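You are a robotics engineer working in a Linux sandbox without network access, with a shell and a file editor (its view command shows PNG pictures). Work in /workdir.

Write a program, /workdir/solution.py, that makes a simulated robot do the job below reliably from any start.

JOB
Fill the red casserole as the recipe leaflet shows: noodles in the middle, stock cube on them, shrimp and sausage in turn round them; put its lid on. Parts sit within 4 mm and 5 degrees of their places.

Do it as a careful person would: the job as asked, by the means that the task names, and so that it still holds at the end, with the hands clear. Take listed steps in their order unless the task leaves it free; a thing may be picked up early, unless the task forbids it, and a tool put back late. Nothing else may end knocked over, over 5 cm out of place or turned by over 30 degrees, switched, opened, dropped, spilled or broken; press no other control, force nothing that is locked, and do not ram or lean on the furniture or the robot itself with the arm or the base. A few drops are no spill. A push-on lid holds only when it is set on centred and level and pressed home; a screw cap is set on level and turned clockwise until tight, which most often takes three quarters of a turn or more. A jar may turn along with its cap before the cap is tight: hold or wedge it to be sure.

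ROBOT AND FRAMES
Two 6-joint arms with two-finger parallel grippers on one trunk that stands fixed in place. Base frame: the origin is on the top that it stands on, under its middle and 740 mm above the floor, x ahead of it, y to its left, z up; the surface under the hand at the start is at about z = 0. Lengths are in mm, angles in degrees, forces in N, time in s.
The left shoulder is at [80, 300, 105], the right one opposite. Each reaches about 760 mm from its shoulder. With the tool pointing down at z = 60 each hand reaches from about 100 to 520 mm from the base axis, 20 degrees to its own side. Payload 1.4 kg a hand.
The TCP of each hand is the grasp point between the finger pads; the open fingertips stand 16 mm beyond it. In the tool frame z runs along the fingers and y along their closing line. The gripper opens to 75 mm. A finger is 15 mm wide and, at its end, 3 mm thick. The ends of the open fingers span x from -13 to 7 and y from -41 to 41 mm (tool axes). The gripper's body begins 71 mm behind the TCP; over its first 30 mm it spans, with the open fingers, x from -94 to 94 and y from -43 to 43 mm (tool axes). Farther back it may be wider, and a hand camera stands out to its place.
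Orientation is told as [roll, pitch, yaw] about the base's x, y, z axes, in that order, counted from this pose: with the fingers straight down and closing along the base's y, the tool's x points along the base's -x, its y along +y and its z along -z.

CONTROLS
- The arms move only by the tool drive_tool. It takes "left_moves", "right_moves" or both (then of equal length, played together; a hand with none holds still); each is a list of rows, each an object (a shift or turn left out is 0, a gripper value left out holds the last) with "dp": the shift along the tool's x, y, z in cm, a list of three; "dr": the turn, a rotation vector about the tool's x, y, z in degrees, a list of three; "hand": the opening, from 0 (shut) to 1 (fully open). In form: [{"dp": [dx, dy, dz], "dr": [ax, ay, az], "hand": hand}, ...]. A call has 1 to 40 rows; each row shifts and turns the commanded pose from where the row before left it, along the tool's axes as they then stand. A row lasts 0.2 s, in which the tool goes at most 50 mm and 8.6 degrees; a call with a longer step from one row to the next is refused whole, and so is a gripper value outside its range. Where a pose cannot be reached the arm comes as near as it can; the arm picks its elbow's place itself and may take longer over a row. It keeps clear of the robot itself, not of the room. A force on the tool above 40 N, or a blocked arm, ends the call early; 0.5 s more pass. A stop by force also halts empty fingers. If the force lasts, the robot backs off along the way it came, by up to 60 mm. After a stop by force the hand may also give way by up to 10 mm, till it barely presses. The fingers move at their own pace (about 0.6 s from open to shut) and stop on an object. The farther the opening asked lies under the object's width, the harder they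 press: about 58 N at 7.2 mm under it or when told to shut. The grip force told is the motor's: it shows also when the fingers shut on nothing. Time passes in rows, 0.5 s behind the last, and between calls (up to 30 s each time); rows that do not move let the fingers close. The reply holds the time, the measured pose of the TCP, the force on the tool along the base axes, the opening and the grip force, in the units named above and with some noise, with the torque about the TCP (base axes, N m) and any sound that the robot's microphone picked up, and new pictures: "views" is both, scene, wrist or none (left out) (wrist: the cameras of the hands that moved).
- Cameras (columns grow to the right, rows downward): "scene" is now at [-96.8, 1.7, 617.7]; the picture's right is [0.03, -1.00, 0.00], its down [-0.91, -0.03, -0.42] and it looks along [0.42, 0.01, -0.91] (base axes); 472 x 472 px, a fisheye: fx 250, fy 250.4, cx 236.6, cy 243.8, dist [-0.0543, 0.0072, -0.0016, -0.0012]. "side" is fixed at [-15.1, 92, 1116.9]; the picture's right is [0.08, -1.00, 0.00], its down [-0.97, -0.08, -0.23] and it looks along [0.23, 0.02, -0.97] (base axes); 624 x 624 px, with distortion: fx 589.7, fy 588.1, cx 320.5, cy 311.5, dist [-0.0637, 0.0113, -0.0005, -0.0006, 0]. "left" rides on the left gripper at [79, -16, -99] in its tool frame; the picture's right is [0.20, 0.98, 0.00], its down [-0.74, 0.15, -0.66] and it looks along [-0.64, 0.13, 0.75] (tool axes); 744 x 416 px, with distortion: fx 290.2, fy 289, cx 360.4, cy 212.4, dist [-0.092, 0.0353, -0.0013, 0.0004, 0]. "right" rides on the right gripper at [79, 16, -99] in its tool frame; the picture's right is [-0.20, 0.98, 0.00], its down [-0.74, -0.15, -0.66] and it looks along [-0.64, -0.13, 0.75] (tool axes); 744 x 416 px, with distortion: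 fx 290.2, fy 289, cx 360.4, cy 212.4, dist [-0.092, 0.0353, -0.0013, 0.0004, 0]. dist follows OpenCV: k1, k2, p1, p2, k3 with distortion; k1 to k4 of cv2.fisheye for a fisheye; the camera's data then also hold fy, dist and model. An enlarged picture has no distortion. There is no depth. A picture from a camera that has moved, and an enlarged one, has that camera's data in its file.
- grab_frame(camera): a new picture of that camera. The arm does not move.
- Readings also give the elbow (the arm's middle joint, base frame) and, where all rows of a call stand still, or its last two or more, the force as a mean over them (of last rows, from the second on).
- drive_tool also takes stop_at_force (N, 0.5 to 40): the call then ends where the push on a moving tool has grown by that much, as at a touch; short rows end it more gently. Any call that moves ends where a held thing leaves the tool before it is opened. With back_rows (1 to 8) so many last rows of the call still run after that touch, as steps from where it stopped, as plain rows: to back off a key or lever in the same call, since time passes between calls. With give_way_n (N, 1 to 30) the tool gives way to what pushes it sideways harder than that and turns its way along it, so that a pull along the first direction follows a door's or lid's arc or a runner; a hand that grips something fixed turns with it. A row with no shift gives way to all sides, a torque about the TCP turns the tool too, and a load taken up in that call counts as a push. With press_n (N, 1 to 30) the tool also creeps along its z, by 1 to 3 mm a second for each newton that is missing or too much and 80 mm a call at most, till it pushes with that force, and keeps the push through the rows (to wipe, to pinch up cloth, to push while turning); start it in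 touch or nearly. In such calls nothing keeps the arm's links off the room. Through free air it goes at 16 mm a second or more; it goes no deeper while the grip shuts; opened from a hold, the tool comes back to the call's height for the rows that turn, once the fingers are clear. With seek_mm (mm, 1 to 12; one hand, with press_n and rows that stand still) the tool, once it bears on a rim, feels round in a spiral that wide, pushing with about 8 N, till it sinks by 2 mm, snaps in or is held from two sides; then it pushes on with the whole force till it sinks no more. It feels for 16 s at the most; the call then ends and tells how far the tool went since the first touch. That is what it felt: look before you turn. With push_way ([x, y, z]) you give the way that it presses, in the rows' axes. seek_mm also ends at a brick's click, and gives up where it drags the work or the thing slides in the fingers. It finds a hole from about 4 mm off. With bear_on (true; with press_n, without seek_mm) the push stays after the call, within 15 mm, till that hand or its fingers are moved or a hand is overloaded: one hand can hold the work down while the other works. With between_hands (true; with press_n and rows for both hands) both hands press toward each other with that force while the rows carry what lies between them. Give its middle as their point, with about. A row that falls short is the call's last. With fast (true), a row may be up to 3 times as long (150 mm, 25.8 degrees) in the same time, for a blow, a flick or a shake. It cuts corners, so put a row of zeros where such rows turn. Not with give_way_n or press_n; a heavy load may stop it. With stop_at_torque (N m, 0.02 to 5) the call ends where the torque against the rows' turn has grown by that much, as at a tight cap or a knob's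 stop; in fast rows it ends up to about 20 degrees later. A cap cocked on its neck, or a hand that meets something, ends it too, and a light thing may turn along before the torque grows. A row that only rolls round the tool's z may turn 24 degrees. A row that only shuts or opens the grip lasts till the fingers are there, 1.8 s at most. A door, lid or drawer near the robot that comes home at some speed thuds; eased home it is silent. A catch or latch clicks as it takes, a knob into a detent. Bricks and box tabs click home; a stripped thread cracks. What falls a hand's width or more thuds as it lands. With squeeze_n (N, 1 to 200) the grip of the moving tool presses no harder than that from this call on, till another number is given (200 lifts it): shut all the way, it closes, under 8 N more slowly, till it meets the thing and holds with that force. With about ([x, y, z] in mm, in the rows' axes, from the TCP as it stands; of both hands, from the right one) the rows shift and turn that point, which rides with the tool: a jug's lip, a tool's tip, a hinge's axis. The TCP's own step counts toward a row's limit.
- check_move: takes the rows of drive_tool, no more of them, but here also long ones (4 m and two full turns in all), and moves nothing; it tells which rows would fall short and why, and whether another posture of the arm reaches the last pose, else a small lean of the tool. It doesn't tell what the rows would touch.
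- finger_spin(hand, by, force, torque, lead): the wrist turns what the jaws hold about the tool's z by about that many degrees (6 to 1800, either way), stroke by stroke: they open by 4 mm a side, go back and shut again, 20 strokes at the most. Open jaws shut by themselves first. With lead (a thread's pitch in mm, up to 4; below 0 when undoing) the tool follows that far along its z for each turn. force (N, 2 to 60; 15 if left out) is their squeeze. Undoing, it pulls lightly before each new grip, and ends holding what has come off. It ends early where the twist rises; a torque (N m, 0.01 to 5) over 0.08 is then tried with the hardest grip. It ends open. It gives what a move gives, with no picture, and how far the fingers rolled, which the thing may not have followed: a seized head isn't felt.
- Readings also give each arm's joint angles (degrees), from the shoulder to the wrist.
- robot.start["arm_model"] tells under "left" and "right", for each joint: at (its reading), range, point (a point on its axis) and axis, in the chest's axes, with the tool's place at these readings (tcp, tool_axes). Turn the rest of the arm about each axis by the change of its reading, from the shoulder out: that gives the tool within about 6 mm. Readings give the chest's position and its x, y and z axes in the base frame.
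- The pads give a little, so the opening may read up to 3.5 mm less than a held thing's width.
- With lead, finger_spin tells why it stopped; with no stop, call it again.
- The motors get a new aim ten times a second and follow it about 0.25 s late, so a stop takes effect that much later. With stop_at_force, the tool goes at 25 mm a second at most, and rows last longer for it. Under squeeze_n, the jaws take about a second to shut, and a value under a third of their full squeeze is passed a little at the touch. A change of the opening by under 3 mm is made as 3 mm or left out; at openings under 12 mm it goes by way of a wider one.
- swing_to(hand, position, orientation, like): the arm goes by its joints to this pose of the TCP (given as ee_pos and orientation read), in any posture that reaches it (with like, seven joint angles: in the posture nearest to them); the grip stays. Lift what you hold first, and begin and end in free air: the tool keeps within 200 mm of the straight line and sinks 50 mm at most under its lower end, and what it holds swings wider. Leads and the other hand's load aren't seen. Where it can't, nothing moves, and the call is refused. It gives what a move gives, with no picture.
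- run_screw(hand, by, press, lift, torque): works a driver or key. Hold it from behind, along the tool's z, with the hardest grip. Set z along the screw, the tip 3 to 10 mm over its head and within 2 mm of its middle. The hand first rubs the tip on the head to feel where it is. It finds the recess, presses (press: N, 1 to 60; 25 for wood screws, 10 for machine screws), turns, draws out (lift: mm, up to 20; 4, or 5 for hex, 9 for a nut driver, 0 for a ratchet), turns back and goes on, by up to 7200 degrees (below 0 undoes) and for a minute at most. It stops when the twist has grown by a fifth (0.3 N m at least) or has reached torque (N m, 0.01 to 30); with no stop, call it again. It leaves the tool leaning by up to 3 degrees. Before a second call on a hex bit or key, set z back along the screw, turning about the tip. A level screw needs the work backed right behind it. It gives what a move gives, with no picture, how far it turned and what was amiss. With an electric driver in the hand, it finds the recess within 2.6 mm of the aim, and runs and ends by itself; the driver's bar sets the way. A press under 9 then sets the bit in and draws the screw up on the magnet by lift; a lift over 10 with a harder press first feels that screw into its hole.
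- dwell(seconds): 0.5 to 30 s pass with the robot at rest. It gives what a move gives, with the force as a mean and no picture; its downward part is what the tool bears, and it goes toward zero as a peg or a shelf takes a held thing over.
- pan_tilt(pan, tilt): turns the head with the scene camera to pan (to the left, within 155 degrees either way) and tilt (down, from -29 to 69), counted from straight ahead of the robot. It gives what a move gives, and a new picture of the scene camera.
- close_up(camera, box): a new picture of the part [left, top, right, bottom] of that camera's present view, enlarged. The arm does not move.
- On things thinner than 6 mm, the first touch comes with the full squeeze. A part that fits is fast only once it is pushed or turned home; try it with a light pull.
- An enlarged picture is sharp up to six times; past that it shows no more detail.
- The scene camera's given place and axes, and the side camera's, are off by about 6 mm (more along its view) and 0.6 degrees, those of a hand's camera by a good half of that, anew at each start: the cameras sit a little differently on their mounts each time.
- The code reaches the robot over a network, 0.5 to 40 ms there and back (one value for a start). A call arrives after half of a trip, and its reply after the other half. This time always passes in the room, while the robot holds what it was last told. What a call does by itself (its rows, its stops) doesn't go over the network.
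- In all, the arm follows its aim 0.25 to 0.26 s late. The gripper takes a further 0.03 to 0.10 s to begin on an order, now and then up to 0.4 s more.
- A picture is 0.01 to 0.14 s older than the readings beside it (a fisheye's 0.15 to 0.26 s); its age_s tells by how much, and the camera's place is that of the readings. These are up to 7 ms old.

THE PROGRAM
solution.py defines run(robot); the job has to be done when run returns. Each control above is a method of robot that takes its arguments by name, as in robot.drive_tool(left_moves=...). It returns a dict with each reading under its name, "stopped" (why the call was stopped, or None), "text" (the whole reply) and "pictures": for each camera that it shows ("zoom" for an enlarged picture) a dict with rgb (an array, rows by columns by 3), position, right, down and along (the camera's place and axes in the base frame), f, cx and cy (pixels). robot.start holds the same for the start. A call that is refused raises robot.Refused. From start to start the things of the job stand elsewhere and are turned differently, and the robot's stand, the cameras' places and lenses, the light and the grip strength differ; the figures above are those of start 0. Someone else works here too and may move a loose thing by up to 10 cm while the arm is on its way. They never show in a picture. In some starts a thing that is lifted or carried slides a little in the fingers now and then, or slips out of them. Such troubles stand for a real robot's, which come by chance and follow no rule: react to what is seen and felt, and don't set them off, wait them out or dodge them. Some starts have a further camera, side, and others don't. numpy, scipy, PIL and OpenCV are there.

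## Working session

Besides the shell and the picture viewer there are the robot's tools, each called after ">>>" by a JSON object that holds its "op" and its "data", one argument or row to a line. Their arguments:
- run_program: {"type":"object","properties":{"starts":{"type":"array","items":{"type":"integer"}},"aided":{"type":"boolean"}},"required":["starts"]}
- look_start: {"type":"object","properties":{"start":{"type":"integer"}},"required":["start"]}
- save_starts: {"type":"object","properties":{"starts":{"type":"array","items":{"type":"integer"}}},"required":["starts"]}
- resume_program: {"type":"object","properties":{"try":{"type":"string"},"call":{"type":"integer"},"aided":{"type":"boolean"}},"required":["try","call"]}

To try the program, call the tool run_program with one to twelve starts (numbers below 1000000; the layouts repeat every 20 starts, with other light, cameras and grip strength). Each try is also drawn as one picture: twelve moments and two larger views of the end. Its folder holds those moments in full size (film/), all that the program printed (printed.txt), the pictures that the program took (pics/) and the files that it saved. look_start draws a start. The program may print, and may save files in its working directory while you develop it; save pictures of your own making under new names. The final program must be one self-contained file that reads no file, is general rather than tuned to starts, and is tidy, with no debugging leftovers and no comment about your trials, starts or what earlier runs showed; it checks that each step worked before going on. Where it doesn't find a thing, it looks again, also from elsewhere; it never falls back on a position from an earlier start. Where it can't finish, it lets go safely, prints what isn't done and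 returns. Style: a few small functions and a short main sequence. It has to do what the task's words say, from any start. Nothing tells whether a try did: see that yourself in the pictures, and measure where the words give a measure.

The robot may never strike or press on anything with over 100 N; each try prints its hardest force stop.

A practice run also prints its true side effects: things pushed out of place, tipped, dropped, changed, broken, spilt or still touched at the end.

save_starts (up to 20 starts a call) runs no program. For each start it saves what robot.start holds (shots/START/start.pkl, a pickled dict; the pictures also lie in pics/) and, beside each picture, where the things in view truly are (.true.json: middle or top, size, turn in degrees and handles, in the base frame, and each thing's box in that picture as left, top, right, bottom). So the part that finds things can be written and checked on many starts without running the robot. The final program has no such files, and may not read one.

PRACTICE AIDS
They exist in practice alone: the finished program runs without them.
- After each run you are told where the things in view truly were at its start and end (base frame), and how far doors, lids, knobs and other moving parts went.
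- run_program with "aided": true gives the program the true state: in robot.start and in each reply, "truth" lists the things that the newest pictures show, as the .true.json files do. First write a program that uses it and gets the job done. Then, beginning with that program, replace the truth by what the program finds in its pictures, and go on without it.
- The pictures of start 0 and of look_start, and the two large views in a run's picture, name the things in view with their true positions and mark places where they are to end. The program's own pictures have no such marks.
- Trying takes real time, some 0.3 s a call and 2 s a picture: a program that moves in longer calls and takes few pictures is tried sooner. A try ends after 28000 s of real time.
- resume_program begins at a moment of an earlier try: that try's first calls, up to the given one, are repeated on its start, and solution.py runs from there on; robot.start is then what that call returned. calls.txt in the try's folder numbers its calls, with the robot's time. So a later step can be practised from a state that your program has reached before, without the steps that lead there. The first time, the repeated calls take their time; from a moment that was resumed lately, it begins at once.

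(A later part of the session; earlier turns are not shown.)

```bash
cd /workdir; cat src/f_plan.py
```

```text
# ---------------------------------------------------------------- planning

TRAVEL_Z = 125.0
HOVER = 28.0
TAKING_GAP, LEAVING_GAP, PUSHING_GAP = 5.5, 3.5, 4.5     # between a finger and the thing
TOUCHING = 70     # the cost of a grasp at which the hand has no room left
STAND = [Solid(shift(), (45, 45, 700), 45)] + [
    Solid(shift(60, y, z), half, rounding) for y in (300, -300)
    for z, half, rounding in ((0, (42, 112, 52), 12), (25, (55, 55, 25), 55), (95, (74, 74, 42), 74),
                              (175, (60, 60, 45), 60))]


def hand_points(arm, opening):
    """Points on the gripper in the tool's axes, and the room that each is given for what is not known exactly."""
    points = list(grid((-94, -60, -26, 7), (-43, 0, 43), (-66, -100))) + [(40, 0, -95)]
    points += list(apply(arm.mount, grid((-11, 11), (-11, 11), (0, -22))))
    points += list(np.vstack([circle(32, z, 8) for z in (-135, -180)]) - [44, 0, 0])
    for side, rise in product((1, -1), (*range(0, 43, 3), 50, 58, 66, 74)):
        outer = opening / 2 + np.interp(rise, (0, 28, 75), (3, 5.5, 23))
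        back = np.interp(rise, (0, 53, 71), (-6, -52, -94))
        points += [(x, side * outer, 16 - rise) for x in np.linspace(back, 7, 1 if rise % 2 else 3)]
    points = np.array(points)
    return points, np.interp(-points[:, 2], (0, 55, 66), (0, 1, 6))


def casserole_distance(pot, points):
    local = apply(inv(pot), points)
    z = np.minimum(local[..., 2], RIM_Z)
    radius = norm(local[..., :2], axis=-1)
    beside = np.maximum(np.interp(z, (FLOOR_Z, RIM_Z), (101, 106.5)) - radius, radius - 113)
    return np.where(local[..., 2] > RIM_Z, np.hypot(np.maximum(beside, 0), local[..., 2] - z), beside)


def room_to(solids, poses, hand, margin):
    points = apply(poses, hand)
    room = np.full(points.shape[:-2], 20.)
    for solid in solids:
        near = (solid.distance(poses[..., :3, 3]) < 230) & (points[..., 2].min(-1) < solid.corners()[:, 2].max() + 20)
        if near.any():
            room[near] = np.minimum(room[near], (solid.distance(points[near]) - margin).min(-1))
    return room


def clearance(arm, scene, poses, opening, without=None):
    """The least room round the hand at each pose. The robot's body is known roughly, so lack of room counts less."""
    hand, margin = hand_points(arm, opening)
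    points = apply(poses, hand)
    as_read = np.nan_to_num(forward(arm.origin, inverse(arm.shoulder, poses) - arm.flaws[2]))
    to_body = room_to(STAND, as_read, hand, 0)
    solids = scene.fixtures() + [thing.solid for thing in scene.things if thing is not without]
    wrist = apply(poses, [[-44, 0, -166]])[..., 0, :2] - arm.shoulder[:2, 3]
    return np.min([(np.minimum(casserole_distance(scene.pot, points), points[..., 2] + 4) - margin).min(-1),
                   room_to(solids, poses, hand, margin), np.maximum(to_body, (to_body + 16) / 3),
                   norm(wrist, axis=-1) - 105], axis=0)


def raised(poses, height):
    """The poses drawn back upward within the plane of the fingers."""
    closing = poses[..., :3, 1]
    way = [0, 0, 1] - closing * closing[..., 2:]
    return shift(*np.moveaxis(way / way[..., 2:] * np.asarray(height)[..., None], -1, 0)) @ poses


def within_reach(arm, poses):
    """Tips the tool outward about its grasp point wherever the arm cannot hold it as asked."""
    poses = poses.copy()
    for _ in range(25):
        short = arm.spare(inverse(arm.shoulder, poses)) < 0
        if not short.any():
            break
        x, y, z = poses[short][:, :3, 3].T
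        pivot = shift(x, y, z) @ turn('z', np.degrees(np.arctan2(y - arm.origin[1, 3], x - arm.origin[0, 3])))
        poses[short] = pivot @ turn('y', -2) @ inv(pivot) @ poses[short]
    return poses


def way_up(arm, poses, heights):
    """The poses at some heights above the given ones, giving the shoulders more room the higher they are."""
    poses = np.array([raised(poses, height) for height in heights])
    x, y, z = np.moveaxis(poses[..., :3, 3], -1, 0)
    x, y = x - 60, y - np.copysign(300, y)
    stretch = np.maximum(np.interp(z, (52, 105), (80, 175)) / np.hypot(x, y) - 1, 0)
    return within_reach(arm, shift(x * stretch, y * stretch) @ poses)


def column(arm, pose, top=TRAVEL_Z):
    """The joint angles on the way up from a pose."""
    return inverse(arm.shoulder, way_up(arm, pose, np.linspace(0, max(top - pose[2, 3], 0), 9)))


def travel(arm, scene, goal, step=40):
    """Goes over everything to the given joint angles, drawn in or stretched out where the way is not free."""
    def drawn_in(joints):
        return np.r_[joints[0], -10, 85, np.clip(joints[1:4].sum() - 75, 40, 84), joints[4:]]

    def stretched(joints):
        return inverse(arm.shoulder, within_reach(arm, shift(x=[60]) @ forward(arm.shoulder, joints)))[0]

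    def route(corners):
        path = np.vstack([np.linspace(a, b, 8)[1:] for a, b in zip(corners, corners[1:])])
        poses = forward(arm.shoulder, path)
        poses[:, 2, 3] = np.maximum(poses[:, 2, 3], min(TRAVEL_Z, poses[-1, 2, 3], arm.pose[2, 3]))
        poses = within_reach(arm, poses)
        path = inverse(arm.shoulder, poses)
        room = clearance(arm, scene, poses[:-1], arm.opening).min() if arm.spare(path).min() > -3 else -99
        return min(room, 15), path

    start = arm.joints
    ways = ([], [drawn_in(start)], [drawn_in(goal)], [drawn_in(start), drawn_in(goal)],
            [stretched(start), stretched(goal)])
    room, path = max((route([start, *way, goal]) for way in ways), key=lambda option: option[0])
    if room < 0:
        raise Trouble(f'the {arm.name} arm has no free way')
    arm.follow(path, step)


def rise(arm, top=TRAVEL_Z):
    for _ in range(3):
        try:
            if arm.pose[2, 3] < top - 8:
                arm.follow(column(arm, arm.pose, top)[1:], 14)
            return
        except Hindered:
            arm.back_away()


def park(arm, scene):
    if np.abs(arm.joints - arm.parked).max() > 9:
        rise(arm)
        travel(arm, scene, arm.parked)


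@dataclass(eq=False)
class Grasp:
    pose: np.ndarray     # of the tool in the thing's axes
    width: float
    cost: float = 0
    least: float = 0     # the opening below which the fingers hold it badly or not at all


@cache
def grasps(kind, rough=False):
    """Ways to hold a thing: the fingers close across it and are tipped about the closing line."""
    options = []
    yaws = kind.grip_yaws + kind.rough_yaws * rough
    leans = (0, -8, 8) if kind is SAUSAGE else (0,)
    for yaw, tilt, lean in product(yaws, (0, -12, 12, -20, 20, -28, 28, -34, -41, -47), leans):
        points = apply(turn('z', -yaw), np.vstack(kind.pieces))
        low, high = points[:, 1].min(), points[:, 1].max()
        width = min(high - low, 75 - 2 * TAKING_GAP)
        middle = (points[points[:, 1] < low + .7].mean(0) + points[points[:, 1] > high - .7].mean(0)) / 2
        hand = turn('x', lean) @ turn('y', 180 + tilt) @ shift(x=4 * np.sin(np.radians(tilt)))
        foot = apply(hand, grid((-6, 7), (-width / 2 - 4, width / 2 + 4), (16,)))[:, 2].min()
        back = (kind.tip_gap - kind.half[2] - foot) / hand[2, 2]
        pose = turn('z', yaw) @ shift(.7 * middle[0], (low + high) / 2) @ hand @ shift(z=back)
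        cost = (tilt / 20) ** 2 + abs(lean) * .7 + abs((yaw + 45) % 90 - 45) / 5
        if yaw in kind.grip_yaws:
            options.append(Grasp(pose, width, cost, width - 5.5))
        else:
            options.append(Grasp(pose, width, cost + 8, 2 * min(kind.half[:2]) - 7))
    return options


def setbacks(arm, scene, tools):
    """Further costs for tool poses near those at which a hand has failed."""
    costs = 0
    for other, failed in scene.failures:
        near = norm((tools - failed)[..., :3, 3], axis=-1) < 25
        parallel = (tools[..., :3, :3] * failed[:3, :3]).sum((-2, -1)) > 2.85
        costs = costs + near * (3 + (other is arm) * (8 + 25 * parallel))
    return costs


def grasp_costs(arm, scene, frames, options, gap, thing):
    """How awkward each grasp is at each of the thing's frames, with the fingers `gap` off its sides."""
    poses = frames[:, None] @ np.array([grasp.pose for grasp in options])
    level_up_to = 60 if thing and thing.kind is KNOB else HOVER / 2
    spare = np.minimum(*(arm.spare(inverse(arm.shoulder, raised(poses, height))) for height in (0, level_up_to)))
    costs = np.full(spare.shape, np.inf)
    for width in {round(grasp.width) for grasp in options}:
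        live = (spare > 1) & (poses[..., 2, 2] < -.6) & [round(grasp.width) == width for grasp in options]
        if live.any():
            ladder = way_up(arm, poses[live], (0, HOVER, 60, 95))
            room = clearance(arm, scene, ladder, width + 2 * gap, thing)
            free = (arm.spare(inverse(arm.shoulder, ladder)).min(0) >= 0) & (room[1:].min(0) > 0) & (room[0] > -9)
            costs[live] = np.where(free, 40 * np.exp(-room.min(0) / 2.5) + 6 * np.exp(-spare[live] / 4), np.inf)
    return costs + (slant(poses @ DOWN) / 40) ** 2 + setbacks(arm, scene, poses)


def has_room(arm, scene, frame, grasp, gap, thing=None):
    """Whether the fingers fit round a thing; less room will do where other tries have failed."""
    cost = grasp_costs(arm, scene, frame[None], [grasp], gap, thing).min()
    return cost < TOUCHING + 2 * setbacks(arm, scene, frame @ grasp.pose)


def overhead(arm, scene, point, distances=(230, 260, 300), bearings=(25, 0)):
    """The cost of the posture that shows a point most nearly from above, and that posture."""
    oblique, spin, distance, bearing = grid(range(-30, 50, 5), range(-90, 91, 30), distances, bearings).T
    swing = np.degrees(np.arctan2(point[1] - arm.origin[1, 3], point[0] - arm.origin[0, 3]))
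    sight = shift(*point) @ turn('z', swing) @ turn('y', 180 - oblique) @ turn('z', spin) @ shift(z=-distance)
    poses = sight @ turn('y', bearing) @ turn('x', 7 * arm.side) @ shift(*-arm.lens[:3, 3])
    joints = inverse(arm.shoulder, poses)
    good = (arm.spare(joints) > 2) & (poses[:, 2, 3] > TRAVEL_Z - 15)
    good[good] = clearance(arm, scene, poses[good], 75) > 12
    costs = np.where(good, np.abs(oblique) + distance / 20 + np.abs(spin) / 15 - bearing / 2 + 12, np.inf)
    return costs.min(), joints[costs.argmin()]


@dataclass(eq=False)
class Move:
    cost: float
    thing: Thing
    arm: Arm
    frame: np.ndarray    # the thing's pose, turned as the grasp takes it
    grasp: Grasp
    goal: np.ndarray     # where that frame is to be set down

    @property
    def tool(self):
        return self.frame @ self.grasp.pose

    @property
    def opening(self):
        return self.grasp.width + 2 * TAKING_GAP

    @cached_property
    def allowed(self):
        return self.arm.allowed(column(self.arm, self.tool)[::-1], self.opening)


@dataclass(eq=False)
class Load:
    thing: Thing
    hold: np.ndarray     # its pose in the tool's axes
    width: float
    origin: np.ndarray   # where it was taken from


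def possible_moves(arm, scene, thing, goals, onward=0, rough=False):
    """The least awkward ways for an arm to take a thing to one of some goals, each of which has a further cost."""
    options, frames = grasps(thing.kind, rough), thing.pose @ alike(thing.kind)
    taking = grasp_costs(arm, scene, frames, options, TAKING_GAP, thing) + [grasp.cost for grasp in options]
    order = taking.min(0).argsort()[:np.clip(np.isfinite(taking.min(0)).sum(), 1, 60)]
    options, taking = [options[number] for number in order], taking[:, order]
    leaving = grasp_costs(arm, scene, goals, options, LEAVING_GAP, thing) + np.reshape(onward, (-1, 1))
    costs = taking + leaving.min(0) + overhead(arm, scene, thing.middle)[0] / 8 + 10 * (1 - thing.quality)
    return [Move(costs[way, number], thing, arm, frames[way], options[number], goals[leaving[:, number].argmin()])
            for way, number in zip(*np.unravel_index(costs.argsort(None)[:90], costs.shape))
            if costs[way, number] < np.inf]


def free_spots(scene, thing, count=6):
    """Roomy and little used places on the board or the table, within easy reach, as poses of their ground."""
    points = grid(range(150, 460, 15), np.arange(-130, 330, 15) + scene.board[1, 3], (10,))
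    solids = STAND + scene.walls + [other.solid for other in scene.things if other is not thing]
    solids += [Solid(pose, (radius, radius, 99), radius) for pose, radius in ((scene.pot, 140), (scene.lid, 120))]
    room = np.min([solid.distance(points) for solid in solids], axis=0) - max(thing.kind.half)
    off_edge = np.abs(scene.beyond_board(points)) - max(thing.kind.half)
    worth = np.minimum(room, 35) + 3 * np.minimum(off_edge - 8, 0) - norm(points[:, :2] - [290, -20], axis=1) / 12
    worth -= 20 * sum(norm(points - stop, axis=1) < 40 for stop in scene.stops) ** 2
    spots = []
    for _ in range(count):
        best = points[np.where(room > 8, worth, worth - 999).argmax()]
        spots.append(shift(*best[:2], scene.ground(best, thing.kind)))
        worth = worth - 999 * (norm(points - best, axis=1) < 60)
    return np.array(spots)


def resting(kind, spots, tipped=0):
    """The poses, by spot and in twelve turns, of a thing that is tipped about its y and just touches the ground."""
    lowest = apply(turn('y', tipped), np.vstack(kind.pieces))[:, 2].min() if tipped else -kind.half[2]
    return spots[:, None] @ turn('z', np.arange(0, 360, 30)) @ shift(z=-lowest) @ turn('y', tipped)


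def detours(arms, movers, scene, thing, goals):
    """Moves to a free spot, from which the thing is easier to take on; a fallen thing is stood up there if it can be."""
    kind, spots = thing.kind, free_spots(scene, thing)
    options, frames = grasps(kind.family), resting(kind.family, spots).reshape(-1, 4, 4)
    onward = np.min([(grasp_costs(arm, scene, frames, options, TAKING_GAP, thing)
                      + grasp_costs(arm, scene, goals, options, LEAVING_GAP, thing).min(0)).min(1)
                     for arm in arms], axis=0).reshape(len(spots), -1, 12 // np.gcd(12, kind.family.turns))
    onward = np.broadcast_to(onward.min((1, 2) if kind.upright else 1, keepdims=True), onward.shape).ravel()
    ways = ((-64, 15), (64, 15), (-56, 30), (56, 30), (0, 70)) if kind.upright else ((0, 15),)
    stops = np.vstack([resting(kind, spots, tipped).reshape(-1, 4, 4) for tipped, _ in ways])
    costs = np.concatenate([onward + cost for _, cost in ways])
    return [move for arm in movers for move in possible_moves(arm, scene, thing, stops, costs, rough=True)]


def choose_move(arms, movers, scene, things, goals):
    """The best move of one of the things by one of the movers: straight to a goal if that is easy, else a detour."""
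    def best(limit):
        return next((move for move in sorted(moves, key=lambda move: move.cost)
                     if move.cost < limit and move.allowed), None)

    moves = [move for thing, arm in product(things, movers) if not thing.kind.upright
             for move in possible_moves(arm, scene, thing, goals)]
    if not best(45) and things[0].kind is not KNOB:
        moves += [move for thing in things for move in detours(arms, movers, scene, thing, goals)]
    if not best(np.inf):
        raise Trouble(f'the {things[0].kind.name} is out of reach')
    return best(np.inf)
```

```bash
cd /workdir; cat src/d_things.py src/e_sight.py
```

```text
# ---------------------------------------------------------------- the things

@dataclass(eq=False)
class Kind:
    name: str
    half: tuple              # half its size
    rounding: float          # the corner radius of its outline from above
    pieces: list             # point sets whose convex hulls make up its shape
    turns: int               # how often it looks the same in a full turn
    warmth: tuple = ()       # the range of its colour, from the end that is nearer to zero
    glossy: bool = False     # whether its lower half takes on the colour of the ground
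    sheen: float = 0         # how far it seems to stand off the casserole's wall because it mirrors it
    grip_yaws: tuple = ()    # ways in which the fingers may close on it
    rough_yaws: tuple = ()   # further ways, in which it may turn as they close
    tip_gap: float = 6       # how far the fingertips stay above its foot
    squeeze: float = 6       # N
    upright: 'Kind' = None   # what it is when stood up, if it lies on its side

    @property
    def family(self):
        return self.upright or self


@dataclass(eq=False)
class Solid:
    """A box with rounded upright edges."""
    pose: np.ndarray
    half: tuple
    rounding: float = 0

    def distance(self, points):
        local = np.abs(apply(inv(self.pose), points)) - self.half
        corner = local[..., :2] + self.rounding
        side = norm(np.maximum(corner, 0), axis=-1) + np.minimum(corner.max(-1), 0) - self.rounding
        return np.hypot(np.maximum(side, 0), np.maximum(local[..., 2], 0)) + np.minimum(
            np.maximum(side, local[..., 2]), 0)

    def corners(self):
        return np.maximum(apply(self.pose, block(self.half, 0)), [-np.inf, -np.inf, 0])


@dataclass(eq=False)
class Thing:
    kind: Kind
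    pose: np.ndarray
    quality: float = 1            # how well its outline fitted
    sighting: 'Thing' = None      # how the head's camera saw it
    pushed: tuple = None          # the way it was last pushed, and where that should have brought its middle

    @property
    def middle(self):
        return self.pose[:3, 3]

    @property
    def solid(self):
        return Solid(self.pose, self.kind.half, self.kind.rounding)

    def shapes(self, grown=0):
        return [apply(self.pose, piece * (1 + grown / np.array(self.kind.half))) for piece in self.kind.pieces]


def lathe(*rings):
    return np.vstack([circle(radius, z, 36) for radius, z in rings])


def block(half, bevel):
    return np.vstack([grid((1, -1), (1, -1), (1, -1)) * (np.array(half) - bevel * (1 - axis)) for axis in np.eye(3)])


def chain(*beads):
    """A bent body through beads given by x, y, z, radius and half height."""
    ball = np.vstack([circle(np.cos(angle), np.sin(angle), 16) for angle in np.radians(range(-88, 89, 22))])
    beads = [ball * [radius, radius, height] + [x, y, z] for x, y, z, radius, height in beads]
    return [np.vstack(pair) for pair in zip(beads, beads[1:])]


def fallen(kind):
    """The same thing on its side, with its axis along x."""
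    return replace(kind, half=kind.half[::-1], rounding=min(kind.rounding, 4), turns=2, upright=kind,
                   pieces=[apply(turn('y', 90), piece) for piece in kind.pieces],
                   grip_yaws=(0, 90), rough_yaws=(20, 40, 70, 110, 140, 160))


def alike(kind):
    """The turns that leave a thing looking the same."""
    return turn('z', np.arange(kind.turns) * 360 / kind.turns)


def nearest_alike(kind, pose, other):
    """The same thing's pose, turned as nearly like another as it looks the same."""
    poses = pose @ alike(kind)
    return poses[(poses[:, :3, :3] * other[:3, :3]).sum((1, 2)).argmax()]


NOODLES = Kind('noodle block', (23, 45, 12), 0, [block((23, 44.5, 10), 2.6)], 2, (-.12, -.33),
               grip_yaws=(90,), rough_yaws=(65, 77, 103, 115), squeeze=12)
SHRIMP = Kind('shrimp', (20.5, 16.5, 7.5), 13,
              chain((-11.5, -9.9, -1.8, 7.6, 5.7), (-14.2, -1.8, -.3, 7.2, 5.3), (-9.4, 5.5, .3, 8.7, 7.2),
                    (-1.6, 8.7, .3, 8.9, 7.3), (7, 5.3, 0, 9.7, 8.2), (11.5, -4, 0, 9.8, 7)), 1, (.05, 2),
              grip_yaws=(90, 99, -77, -87), rough_yaws=(*range(-60, 61, 20), *range(120, 241, 20)),
              tip_gap=-.5, sheen=1.2)
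SAUSAGE = Kind('sausage', (16.5, 16.5, 14), 16.5,
               [lathe((13.8, -13.6), (15.8, -10.4), (16.7, -4), (16.7, 4), (15.8, 10.4), (13.8, 13.6))], 24, (.15, 2),
               glossy=True, grip_yaws=(0,))
CUBE = Kind('stock cube', (10.5, 10.5, 9.5), 0, [block((10.5, 10.5, 9.5), .6)], 4, (.05, 2),
            grip_yaws=(0,), rough_yaws=(15, 30, 60, 75))
KNOB = Kind('lid', (17, 17, 6), 17, [lathe((16, -6), (17, -4), (17, 4), (15, 6)), lathe((8, -6), (8, -20)),
                                     lathe((15, -22), (9, -18))], 24, grip_yaws=(0,), tip_gap=-3, squeeze=200)
OTHER = Kind('thing that is not in the recipe', (17, 17, 10.5), 17, [lathe((15, -10.5), (17, 0), (15, 10.5))], 24,
             (.15, 2))
PEPPER = Kind('pepper square', (16, 16, 5), 5, [block((16, 16, 5), 3)], 4, (-.35, -3))
BLADE = Kind('shut fingers', (9, 0, 12), 0, [block((9, 0, 12), 0)], 2, grip_yaws=(0,), tip_gap=13)
FINGER_BACK = 4.9
POSTURES = {SAUSAGE: [SAUSAGE, fallen(SAUSAGE)], PEPPER: [PEPPER], NOODLES: [NOODLES], SHRIMP: [SHRIMP],
            CUBE: [CUBE, fallen(CUBE)]}
KNOB_Z, LID_RADIUS, SEAT_Z = 52.0, 113.0, 60.0

# The leaflet's steps: what goes in, and its places in the casserole's frame.
QUARTERS = turn('z', [0, 90, 180, 270])
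RECIPE = [(NOODLES, shift([23.8, -23.8], 0, FLOOR_Z + 12)),
          (SHRIMP, QUARTERS @ shift(-27.1, 76.3, FLOOR_Z + 7.5) @ turn('z', -6)),
          (SAUSAGE, QUARTERS @ shift(29.3, 71, FLOOR_Z + 14)),
          (CUBE, shift([0], 0, FLOOR_Z + 24 + 9.5))]
TOLERANCE = np.array([4, 5])     # mm and degrees


def misfit(thing, place):
    """How far a thing is from a place, as a share of what the job allows."""
    offset = inv(place) @ nearest_alike(thing.kind, thing.pose, place)
    askew = 0 if thing.kind is SAUSAGE else abs(heading(offset))
    return max(*(norm(offset[:2, 3]), askew) / TOLERANCE, slant(offset) / 10, 9 * bool(thing.kind.upright))


# ---------------------------------------------------------------- seeing things

def tone(view, kind):
    """1 where the picture has the colour of the kind, 0 on what lies behind it."""
    if kind is KNOB:
        return np.clip(-view.contrast([1, 0, 0]) / .3 - .7, 0, 1) * np.clip(2 - np.abs(view.warmth) / .05, 0, 1)
    warmth = view.warmth
    if kind.family is CUBE:     # the yellow of the noodles bleeds into its edges
        warmth = warmth + .07 * cv2.dilate(np.uint8(warmth < -.11), np.ones((int(view.focal / 25),) * 2))
    return np.clip(warmth / (kind.warmth[0] * .7 + np.sign(kind.warmth[0]) * .06), 0, 1)


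def hull_order(flat):
    return cv2.convexHull(np.float32(flat * 1000), returnPoints=False)[:, 0]


def covered(points, corners):
    """Which flat points lie within a convex polygon."""
    sides, offsets = np.roll(corners, -1, 0) - corners, points[:, None] - corners
    return (sides[:, 0] * offsets[..., 1] - sides[:, 1] * offsets[..., 0] > 0).all(1)


def outline(kind, camera):
    """Points round a thing's outline, and the directions along it and out of it; all in the thing's axes."""
    loops = [piece[hull_order(flatten(piece, camera))] for piece in kind.pieces]
    found = []
    for loop in loops:
        loop = np.vstack([loop, loop[0]])
        way = np.r_[0, np.cumsum(norm(np.diff(flatten(loop, camera), axis=0), axis=1))] * norm(camera[:3, 3])
        stops = np.arange(0, way[-1], max(kind.half) / 14)
        behind, points, ahead = (np.array([np.interp(stops + lead, way, axis, period=way[-1]) for axis in loop.T]).T
                                 for lead in (-1, 0, 1))
        out = np.cross(ahead - behind, points - camera[:3, 3])
        found.append([points, ahead - behind, out / norm(out, axis=1)[:, None]])
    found = np.concatenate(found, axis=1)
    beside = flatten(found[0] + .05 * found[2], camera)
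    return found[:, ~np.any([covered(beside, flatten(loop, camera)) for loop in loops], axis=0)]


def steps(view, image, points, out, reach):
    """Finds where the image drops from 1 to 0 near each point; gives which were found, and their rays."""
    side, pitch = 7, .25
    offsets = np.arange(-reach - side * pitch, reach + side * pitch + .1, pitch)
    profiles = view.sample(image, points[:, None] + out[:, None] * offsets[:, None])
    windows = np.lib.stride_tricks.sliding_window_view(profiles, 2 * side + 1, axis=1)
    drop = np.nan_to_num(windows[..., :side].mean(2) - windows[..., -side:].mean(2))
    drop *= 1 - .3 * np.abs(offsets[side:-side]) / reach
    found = np.flatnonzero(drop.max(1) > .3)
    best = drop[found].argmax(1)
    window = windows[found, best]
    high, low = window[:, :3].mean(1), window[:, -3:].mean(1)
    share = np.clip((window.mean(1) - low) / np.maximum(high - low, .1), 0, 1)
    edge = offsets[side + best] + (share - .5) * (2 * side + 1) * pitch
    return found, view.rays(view.pixels(points[found] + out[found] * edge[:, None]))


def sight_outline(view, image, kind, pose, reach):
    """The marks on the part of a thing's outline that is in sight, and how many there should be."""
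    points, along, out = outline(kind, inv(pose) @ view.pose)
    spots = apply(pose, points)
    shown = np.flatnonzero(view.shows(spots) & (spots[:, 2] > pose[2, 3] - (5 if kind.glossy else 99)))
    if not len(shown):
        return np.zeros((3, 0, 3)), 0
    found, rays = steps(view, image, spots[shown], out[shown] @ pose[:3, :3].T, reach)
    return np.array([points[shown[found]], along[shown[found]], rays]), len(shown)


def fit_thing(views, kind, pose, spread, reach=6):
    """The pose that fits the outlines best within a spread along the base axes, and how well, from 0 to 1."""
    def misses(change):
        moved = about(pose, twist(change))
        return [mark_misses(marks, view.pose, moved) for view, (marks, _) in zip(views, sightings)]

    images, change = [tone(view, kind) for view in views], np.zeros(6)
    for reach in np.linspace(reach, 2.5, 3):
        sightings = [sight_outline(view, image, kind, about(pose, twist(change)), reach)
                     for view, image in zip(views, images)]
        change = least_squares(lambda x: np.r_[soften(np.concatenate(misses(x)) * 3 / reach) / 2, x / spread],
                               change, x_scale=spread, ftol=1e-3).x
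    qualities = [np.exp(-(miss / (1 + view.pixel_size(pose[:3, 3]))) ** 2).sum() / count
                 for view, miss, (_, count) in zip(views, misses(change), sightings) if count >= 20]
    return about(pose, twist(change)), min(qualities, default=0)


def match(view, kind, spot, reach, ground):
    """The level pose near a spot at which a thing's silhouette best covers its colour."""
    sight = (spot - view.pose[:3, 3]) / norm(spot - view.pose[:3, 3])
    across = np.cross(view.pose[:3, 1], sight) / norm(np.cross(view.pose[:3, 1], sight))
    plane = np.array([across, np.cross(sight, across)])
    size = int(norm(kind.half)) + 6
    offsets = np.arange(-size - reach, size + reach + 1)
    image = np.where(view.clear, tone(view, kind) - .5, 0)
    patch = np.nan_to_num(view.sample(image, spot + np.dstack(np.meshgrid(offsets, offsets)) @ plane))
    options = []
    for spin in turn('z', np.arange(0, 360 / kind.turns, 15)):
        inside = np.uint8(fill_hulls((2 * size + 1,) * 2, (apply(spin, p) @ plane.T + size for p in kind.pieces)))
        template = 2 * np.float32(inside) - cv2.dilate(inside, np.ones((7, 7)))
        _, score, _, corner = cv2.minMaxLoc(cv2.matchTemplate(patch, template, cv2.TM_CCORR))
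        options.append((score, spot + np.subtract(corner, reach) @ plane, spin))
    _, point, spin = max(options, key=lambda option: option[0])
    for _ in range(2):
        point = view.at_height(point, ground(point, kind) + kind.half[2])
    return shift(*point) @ spin


def recognise(views, starts, doubt=1):
    """The kind, pose and quality that fit best from some first guesses; level unless a tilt fits beyond doubt."""
    rise = .5 if len(views) == 1 else 4
    fits = [(kind, *fit_thing(views, kind, levelled(pose), [6, 6, rise, .2, .2, 15])) for kind, pose in starts]
    if max(fit[2] for fit in fits) < .95 - doubt:
        for (kind, pose, _), (x, y) in product(list(fits), ((1, 0), (-1, 0), (0, 1), (0, -1))):
            pose, quality = fit_thing(views, kind, about(pose, twist([0, 0, 0, 22 * x, 22 * y, 0])),
                                      [6, 6, rise, 15, 15, 15])
            fits.append((kind, pose, quality - (doubt + .04 * bool(kind.upright) if 10 < slant(pose) < 55 else 1)))
    return max(fits, key=lambda fit: fit[2])


def guesses(view, family, spot, reach, ground):
    return [(kind, match(view, kind, spot, reach, ground)) for kind in POSTURES.get(family, [family])]


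def has_hole(view, pose):
    """Whether the top of an upright piece of sausage has a dark hole in it."""
    top = view.at_height(pose[:3, 3] + [0, 0, 10.5], pose[2, 3] + 10.5)
    patch = view.sample(view.logs[..., 0], top + grid(range(-7, 8), range(-7, 8), [0])[None])
    return np.percentile(patch, 6) < np.percentile(patch, 75) - .55


def coloured(view, kind):
    low, high = sorted(kind.warmth)
    reddish = (view.contrast([1, -1, 0]) > 0) | (view.rgb[..., 0] > 240)
    return (view.warmth > low) & (view.warmth < high) & (reddish | (low < 0))


def has_colours(view, thing, free):
    """Whether most of a thing has its colour, with a red tail on a shrimp and nothing red about the cube."""
    body = view.silhouette(thing.shapes()) & view.clear
    if (coloured(view, thing.kind) & free)[body].sum() <= .55 * body.sum():
        return False
    reddest = np.percentile(view.warmth[body], 97)
    return {SHRIMP: reddest > .16, CUBE: reddest < .22}.get(thing.kind.family, True)


def identify(view, families, spot, free, ground):
    """The thing that fits best near a spot, if any does."""
    things = [Thing(*recognise([view], guesses(view, family, spot, int(max(family.half)), ground)))
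              for family in families]
    least = max(.4, *(thing.quality - .15 for thing in things))
    best = max((thing for thing in things if thing.quality > least and has_colours(view, thing, free)),
               key=lambda thing: thing.quality, default=None)
    if best and best.kind is SAUSAGE and has_hole(view, best.pose):
        best.kind = OTHER
    return best


def find_things(view, free, ground):
    """The things within the free part of a picture."""
    things = []
    for families in ((SAUSAGE, SHRIMP, CUBE), (PEPPER,), (NOODLES,)):
        mask = cv2.morphologyEx(np.uint8(coloured(view, families[-1]) & free), cv2.MORPH_CLOSE, np.ones((3, 3)))
        for _ in range(30):
            _, deepest, _, pixel = cv2.minMaxLoc(cv2.distanceTransform(mask, cv2.DIST_L2, 3))
            spot = view.at_height(apply(view.pose, view.rays([pixel]))[0], 20)
            likely = [family for family in families if deepest * view.pixel_size(spot) > .55 * min(family.half)]
            if not likely:
                break
            cv2.circle(mask, pixel, int(deepest * 1.3), 0, -1)
            thing = identify(view, likely, spot, free, ground)
            if thing:
                things.append(thing)
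                free = free & ~view.silhouette(thing.shapes(2))
                mask &= free
    return things
```

```bash
cd /workdir; cat src/c_casserole.py src/z_debug.py; cat t11.py t73.py t81.py
```

```text
# ---------------------------------------------------------------- the casserole
# Its own frame: the origin under its middle, x to the right and y along the handles, as on the leaflet.

RIM_RADIUS, RIM_Z, FLOOR_Z = 110.0, 68.0, 5.0
HANDLE_Z = 54.0


def handle_marks():
    """Points on the middle line of the two handles, and the level direction across it."""
    legs = [([side * (30.2 - .15 * (out - 118)), end * out, HANDLE_Z], [side, .15 * end, 0])
            for end, side, out in product((1, -1), (1, -1), range(120, 136, 3))]
    return np.array(legs).transpose(1, 0, 2)


def ridges(view, image, points, across, width, reach, contrast):
    """Finds a bright line of the image near each point; gives which were found, and their rays."""
    offsets = np.arange(-reach - width, reach + width + .1, .25)
    side = int(width * 4)
    profiles = view.sample(image, points[:, None] + across[:, None] * offsets[:, None])
    height = np.nan_to_num(profiles[:, side:-side] - np.maximum(profiles[:, :-2 * side], profiles[:, 2 * side:]))
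    found = np.flatnonzero(height.max(1) > contrast)
    window = height[found].argmax(1)[:, None] + np.arange(2 * side + 1)
    bump = profiles[found[:, None], window]
    bump = np.nan_to_num(np.clip(bump - (bump[:, [side]] + bump[:, [0, -1]].max(1)[:, None]) / 2, 0, None))
    middle = (bump * offsets[window]).sum(1) / bump.sum(1)
    return found, view.rays(view.pixels(points[found] + across[found] * middle[:, None]))


def rim_image(view):
    rgb = cv2.GaussianBlur(view.rgb, (0, 0), .7)
    return (rgb[..., 0] - rgb[..., 1:].mean(2)) / (rgb.sum(2) + 30)


def handle_image(view):
    return -np.log(cv2.GaussianBlur(view.rgb, (0, 0), .7)[..., 0].clip(45))


def sight_marks(view, pot, reach):
    """The rim's red line and the black handles: points, directions along them, and the rays that show them."""
    marks = []
    for image, (points, across), width, contrast in (
            (rim_image(view), (circle(RIM_RADIUS, RIM_Z, 120), circle(1, 0, 120)), 3.25, .05),
            (handle_image(view), handle_marks(), 10, .35)):
        image = np.where(view.clear, image, np.nan)
        found, rays = ridges(view, image, apply(pot, points), across @ pot[:3, :3].T, width, reach, contrast)
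        marks.append([points[found], np.cross([0, 0, 1], across[found]), rays])
    return np.concatenate(marks, axis=1)


def mark_misses(marks, camera, pot):
    """By how many mm the rays miss their marks."""
    points, along, rays = marks
    local = inv(pot) @ camera
    normals = np.cross(rays @ local[:3, :3].T, along)
    return ((points - local[:3, 3]) * normals).sum(1) / norm(normals, axis=1)


def fit_casserole(view, pot, reach, spread):
    """The casserole's pose as this view shows it, within a spread in its own axes, and the marks that fit it."""
    change = np.zeros(6)
    for reach, scale in ((reach, reach / 6), (min(reach, 8), 1), (4, .4), (3, .3)):
        marks = sight_marks(view, pot @ twist(change), reach)
        change = least_squares(
            lambda x: np.r_[soften(mark_misses(marks, view.pose, pot @ twist(x)) / scale) / 2, x / spread], change).x
    pot = pot @ twist(change)
    return pot, marks[:, np.abs(mark_misses(marks, view.pose, pot)) < .9]


def calibrate(arm, scene):
    """Learns how the arm differs from its readings, from pictures of the casserole in many postures."""
    views = []
    for joints in calibration_postures(arm, scene):
        travel(arm, scene, joints)
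        views.append(arm.look())

    def misses(numbers):
        arm.flaws = FLAWS + numbers.reshape(FLAWS.shape) * FLAW_SPREAD
        return np.concatenate([mark_misses(marks, arm.camera_at(*view.posture), scene.pot)
                               for view, marks in sightings] + [[]])

    numbers = np.zeros(FLAWS.size)
    for reach in (32, 20, 8):
        for view in views:
            view.pose = arm.camera_at(*view.posture)
        sightings = [(view, fit_casserole(view, scene.pot, reach, [reach, reach, 5, 1, 1, 3])[1])
                     for view in views]
        sightings = [(view, marks) for view, marks in sightings if marks.shape[1] >= 40]
        numbers = least_squares(lambda x: np.r_[.6 * soften(misses(x) * 8 / reach), x], numbers).x
    error = np.abs(misses(numbers))
    print('cal', arm.name, len(sightings), np.percentile(error, [50, 90]).round(2), arm.flaws[:3].round(1).tolist())  # DEBUG
    if len(sightings) < 6 or np.percentile(error, 75) > 1.2:
        raise Trouble(f'the {arm.name} arm could not be calibrated')


def calibration_postures(arm, scene, count=10):
    """Widely differing postures from which the hand's camera has a good view of the rim."""
    x, y = scene.pot[:2, 3]
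    low, high = [150, y - 330, TRAVEL_Z, -10, -20, -105], [x + 80, y + 150, TRAVEL_Z + 50, 45, 20, 105]
    x, y, z, tilt, lean, roll = np.random.default_rng(0).uniform(low, high, (5000, 6)).T
    swing = np.degrees(np.arctan2(y - arm.origin[1, 3], x - arm.origin[0, 3]))
    poses = shift(x, y, z) @ turn('z', swing) @ turn('y', 180 - tilt) @ turn('x', lean) @ turn('z', roll)
    joints = inverse(arm.shoulder, poses)
    cameras = inv(poses @ arm.lens) @ scene.pot
    rim = apply(cameras, circle(RIM_RADIUS, RIM_Z))
    across, down = rim[..., 0] / np.abs(rim[..., 2]), rim[..., 1] / np.abs(rim[..., 2])
    seen = (rim[..., 2] > 0) & (np.abs(across) < 1.2) & (np.abs(down) < .68) & (np.abs(across) > down + .4)
    above = apply(inv(cameras), np.zeros((1, 3)))[:, 0] - [0, 0, RIM_Z]
    good = (arm.spare(joints) > 4) & (seen.mean(1) > .55) & (norm(above[:, :2], axis=1) < 1.6 * above[:, 2])
    joints = joints[good][clearance(arm, scene, poses[good], 75) > 18]
    if len(joints) < count:
        raise Trouble(f'the {arm.name} arm has no view of the casserole')
    chosen = [0]
    while len(chosen) < count:
        chosen.append(norm((joints[:, None] - joints[chosen]) * [2, 1.5, 1, 1, 1, .5], axis=2).min(1).argmax())
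    return sorted(joints[chosen], key=lambda posture: posture[5])


# ---------------------------------------------------------------- DEBUG harness
import builtins, pickle, sys, time, traceback
np.set_printoptions(precision=1, suppress=True, linewidth=200)
CALLS, NOTES, LOG, LINES = [], [], [], []
STATE = dict(n=0, clock=0, scene=None, truth=None, now=None, pot=None)
NAMES = {'shrimp': 'boiled shrimp', 'sausage': 'smoked sausage chunk', 'noodle block': 'half noodle block', 'stock cube': 'stock cube', 'lid': 'casserole lid'}
def TRUE(kind, pose):
    """True pose of the nearest such thing relative to a believed one: dx dy dz dyaw tilt."""
    found = [t for t in STATE['now'] or [] if t['name'] == NAMES.get(kind.name)]
    if not found or STATE['pot'] is None: return '-'
    pot = shift(*STATE['pot']['centre'][:2]) @ turn('z', STATE['pot']['yaw'])
    mine = STATE['scene'].pot
    frame = mine @ inv(min(pot @ turn('z', [0, 180]), key=lambda p: difference(p, mine)[1]))
    poses = [(frame @ shift(*t['centre']) @ turn('z', t['yaw']) @ shift(z=23 * (kind is KNOB)), t['tilt']) for t in found]
    true, tilt = min(poses, key=lambda p: norm((p[0] - pose)[:3, 3]))
    period = 360 / kind.turns
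    yaw = 0 if kind.turns > 4 else (heading(true) - heading(pose) + period / 2) % period - period / 2
    return '<%.1f %.1f %.1f %.0f t%d>' % (*(true - pose)[:3, 3], yaw, tilt)
def NOTE(tag, **more):
    NOTES.append(dict(n=STATE['n'], tag=tag, **more))
def print(*a):
    text = re.sub(r'-?0\.(?=[ \]])', '0', re.sub(r' +', ' ', ' '.join(map(str, a)))).replace('[ ', '[').replace(' ]', ']')
    LINES.append(f"[{STATE['n']} {STATE['clock']:.0f}] {text}")
class Spy:
    def __init__(s, robot): s.r = robot; s.start = robot.start; s.Refused = robot.Refused
    def __getattr__(s, name):
        def f(**k):
            STATE['n'] += 1
            r = getattr(s.r, name)(**k)
            STATE['clock'] = r.get('clock', STATE['clock'])
            if name == 'close_up': STATE['truth'] = r.get('truth')
            if r.get('truth') is not None: STATE['now'] = r['truth']
            for t in r.get('truth') or []:
                if t['name'] == 'red casserole': STATE['pot'] = t
            CALLS.append((STATE['n'], name, STATE['clock'], r.get('truth'), {x: r.get(x) for x in ('left_opening', 'right_opening', 'left_force', 'right_force', 'left_joint angles', 'right_joint angles')}))
            return r
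        return f
def _log(view, **more):
    sc = STATE['scene']; names = [f.name for f in traceback.extract_stack()[-6:-2]]
    kd = lambda k: (k.name, bool(k.upright))
    LOG.append(dict(n=STATE['n'], by=names, pose=view.pose, focal=view.focal, centre=view.centre, truth=STATE['truth'], pot=getattr(sc, 'pot', None),
                    board=getattr(sc, 'board', None), lid=getattr(sc, 'lid', None), things=[(kd(t.kind), t.pose) for t in sc.things], **more))
    return view
_look, _slook, _run = Arm.look, Scene.look, run
def look(self, points=None):
    v = _look(self, points)
    return _log(v, arm=self.name, tool=self.pose, opening=self.opening, at=None if points is None else points.mean(0), motors=self.motors, flaws=self.flaws.copy(), mount=self.mount,
                load=self.load and ((self.load.thing.kind.name, bool(self.load.thing.kind.upright)), self.load.hold))
def slook(self, points=None):
    STATE['scene'] = self
    return _log(_slook(self, points), arm=None)
Arm.look, Scene.look = look, slook
def run(robot):
    try:
        _run(Spy(robot))
    except Exception:
        builtins.print(traceback.format_exc()[-700:])
        print(traceback.format_exc())
    open('dbg.txt', 'w').write('\n'.join(LINES) + '\n')
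    builtins.print('cpu', round(time.process_time()), 'again', sum('Looking again' in l for l in LINES), [l for l in LINES if 'done' in l or 'filled' in l][-1:])
    pickle.dump(LOG, open('log.pkl', 'wb')); pickle.dump((CALLS, NOTES), open('calls.pkl', 'wb'))
# offline planning on the surveyed scenes
from emu import *
from surv import survey
class Fake:
    def __init__(s,S): s.S=S;s.start=dict(pictures=dict(scene=S['full']));s.seq=['all','pot','all','near','far']
    def pan_tilt(s,**k): return dict(pictures=dict(scene=s.S['full']))
    def close_up(s,**k): return dict(pictures=dict(zoom=s.S[s.seq.pop(0)]))
Arm.allowed=lambda *a:True
def mkarm(name):
    a=Arm.__new__(Arm);a.name=name;a.side=1 if a.name=='left' else -1;a.origin=shift(60,300*a.side,105);a.flaws=FLAWS.copy();a.opening=75
    a.mount=pickle.load(open('runs/013_start1/log.pkl','rb'))['log'][0 if name=='left' else -1]['mount'];return a
if __name__=='__main__':
  arms=[mkarm(n) for n in('left','right')]
  for s in map(int,sys.argv[1:]):
    S,T=survey(s);sc=Scene(Emu(S));F=Fake(S);F.seq=['near','far'];sc.robot=F;sc.things=sc.scan(0,[]);out=[];t0=time.time()
    for t in sc.things:   # true postures
        m=min(T,key=lambda x:norm(x['centre'][:2]-t.middle[:2]))
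        if t.kind.upright and m['tilt']<50: t.kind=t.kind.upright;t.pose=shift(*t.middle[:2],m['centre'][2])@turn('z',m['yaw'])
    limits={(k,n):.6 for k,p in RECIPE for n in range(len(p))}
    for i in range(22):
        step=open_step(sc,limits)
        if not step: break
        kind,numbers,spare=step;places=sc.pot@dict(RECIPE)[kind][numbers];real=places
        if kind is NOODLES and len(numbers)==1: places=shift(*(places[:,:3,3]-sc.pot[:3,3]).T*[[.5],[.5],[0]])@places
        try: m=choose_move(arms,arms,sc,spare,np.vstack(places[:,None]@alike(kind)))
        except Trouble as e: out.append(f'FAIL {[x.middle.round() for x in spare]}');break
        ins=sc.inside(m.goal[:3,3]);out.append(f"{kind.name[:2]}{m.arm.name[0].upper()}{m.cost:.0f}"+('' if ins else f'>{slant(m.goal):.0f}'))
        m.thing.pose=m.goal
        if kind is NOODLES and ins and len(numbers)==1: m.thing.pose=real[0]
        if slant(m.goal)>40: m.thing.kind=kind;p=m.goal[:3,3];m.thing.pose=shift(*p[:2],sc.ground(p,kind)+kind.half[2])
    k=Thing(KNOB,sc.lid@shift(z=KNOB_Z))
    try: m=choose_move(arms,arms,sc,[k],sc.pot@shift(z=SEAT_Z+KNOB_Z)@alike(KNOB));out.append(f'lid{m.arm.name[0]}{m.cost:.0f}')
    except Trouble: out.append('LIDFAIL')
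    print(s,' '.join(out),'t%.0f'%(time.time()-t0),flush=True)
from lg2 import *
from t11 import mkarm
def arms_of(R,n):
    arms=[]
    for name in('left','right'):
        a=mkarm(name);l=[l for l in R.log if l['arm']==name and l['n']<=n][-1]
        if l['n']<52: l=[l for l in R.log if l['arm']==name][-1]
        a.flaws=l['flaws'];a.mount=l['mount'];arms.append(a)
    return arms
def full_scene(R,n):
    sc=R.scene(n);l=[l for l in R.log if 'find_board_and_lid' in l['by']][0];i=R.log.index(l)
    sc.walls,sc.depth=find_leaflets(R.view(R.log[i+1]['n']),R.pot0,R.log[i+1]['board'])
    un=R.log[i+1]['board'][1,3]-500,R.log[i+1]['lid'][1,3]+350
    sc.walls+=[Solid(shift(500,y),(370,200,h)) for y,h in zip(un,(170,100))];return sc
if __name__=='__main__':
    R=Run('029_start52');n=[l['n'] for l in R.log if l['n']>412][0];sc=full_scene(R,n);arms=arms_of(R,n)
    print(sc.pot[:3,3],heading(sc.pot),[(w.pose[:3,3],w.half) for w in sc.walls])
    limits={(k,n):.62 for k,p in RECIPE for n in range(len(p))}
    kind,numbers,spare=open_step(sc,limits);places=sc.pot@dict(RECIPE)[kind][numbers];print(places[:,:3,3],spare[0].middle)
    for a in arms:
        print(a.name,a.flaws[:3])
        o=grasps(SHRIMP);c=grasp_costs(a,sc,places,o,LEAVING_GAP,spare[0]);print(c.reshape(4,-1))
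        c=grasp_costs(a,sc,spare[0].pose[None],o,TAKING_GAP,spare[0]);print(c.reshape(4,-1))
        ms=possible_moves(a,sc,spare[0],places);print([round(m.cost) for m in ms[:5]])
        P=places[0]@np.array([g.pose for g in o]);print(a.spare(inverse(a.shoulder,P)).reshape(4,-1))
        print(np.array([clearance(a,sc,p[None],g.width+7,spare[0])[0] for p,g in zip(P,o)]).reshape(4,-1))
from t73 import *
R=Run('029_start41');l=[l for l in R.log if l['n']<=201 and l['arm']=='right'][-1];sc=full_scene(R,l['n']);a=arms_of(R,l['n'])[1]
sh=min((t for t in sc.things if t.kind is SHRIMP),key=lambda t:norm(t.middle-l['at']));places=sc.pot@dict(RECIPE)[SHRIMP]
m=min(possible_moves(a,sc,sh,places),key=lambda m:m.cost);sc.things.remove(sh)
start=column(a,m.tool)[-1];goal=column(a,m.goal@m.grasp.pose)[-1];print(start,goal,sc.pot[:3,3])
for s in np.linspace(0,1,8):
    j=start+(goal-start)*s;T=forward(a.shoulder,j);hand,_=hand_points(a,39)
    print(j,T[:3,3],clearance(a,sc,T[None],39),[round(x.distance(apply(T,hand)).min()) for x in STAND[:1]])
```

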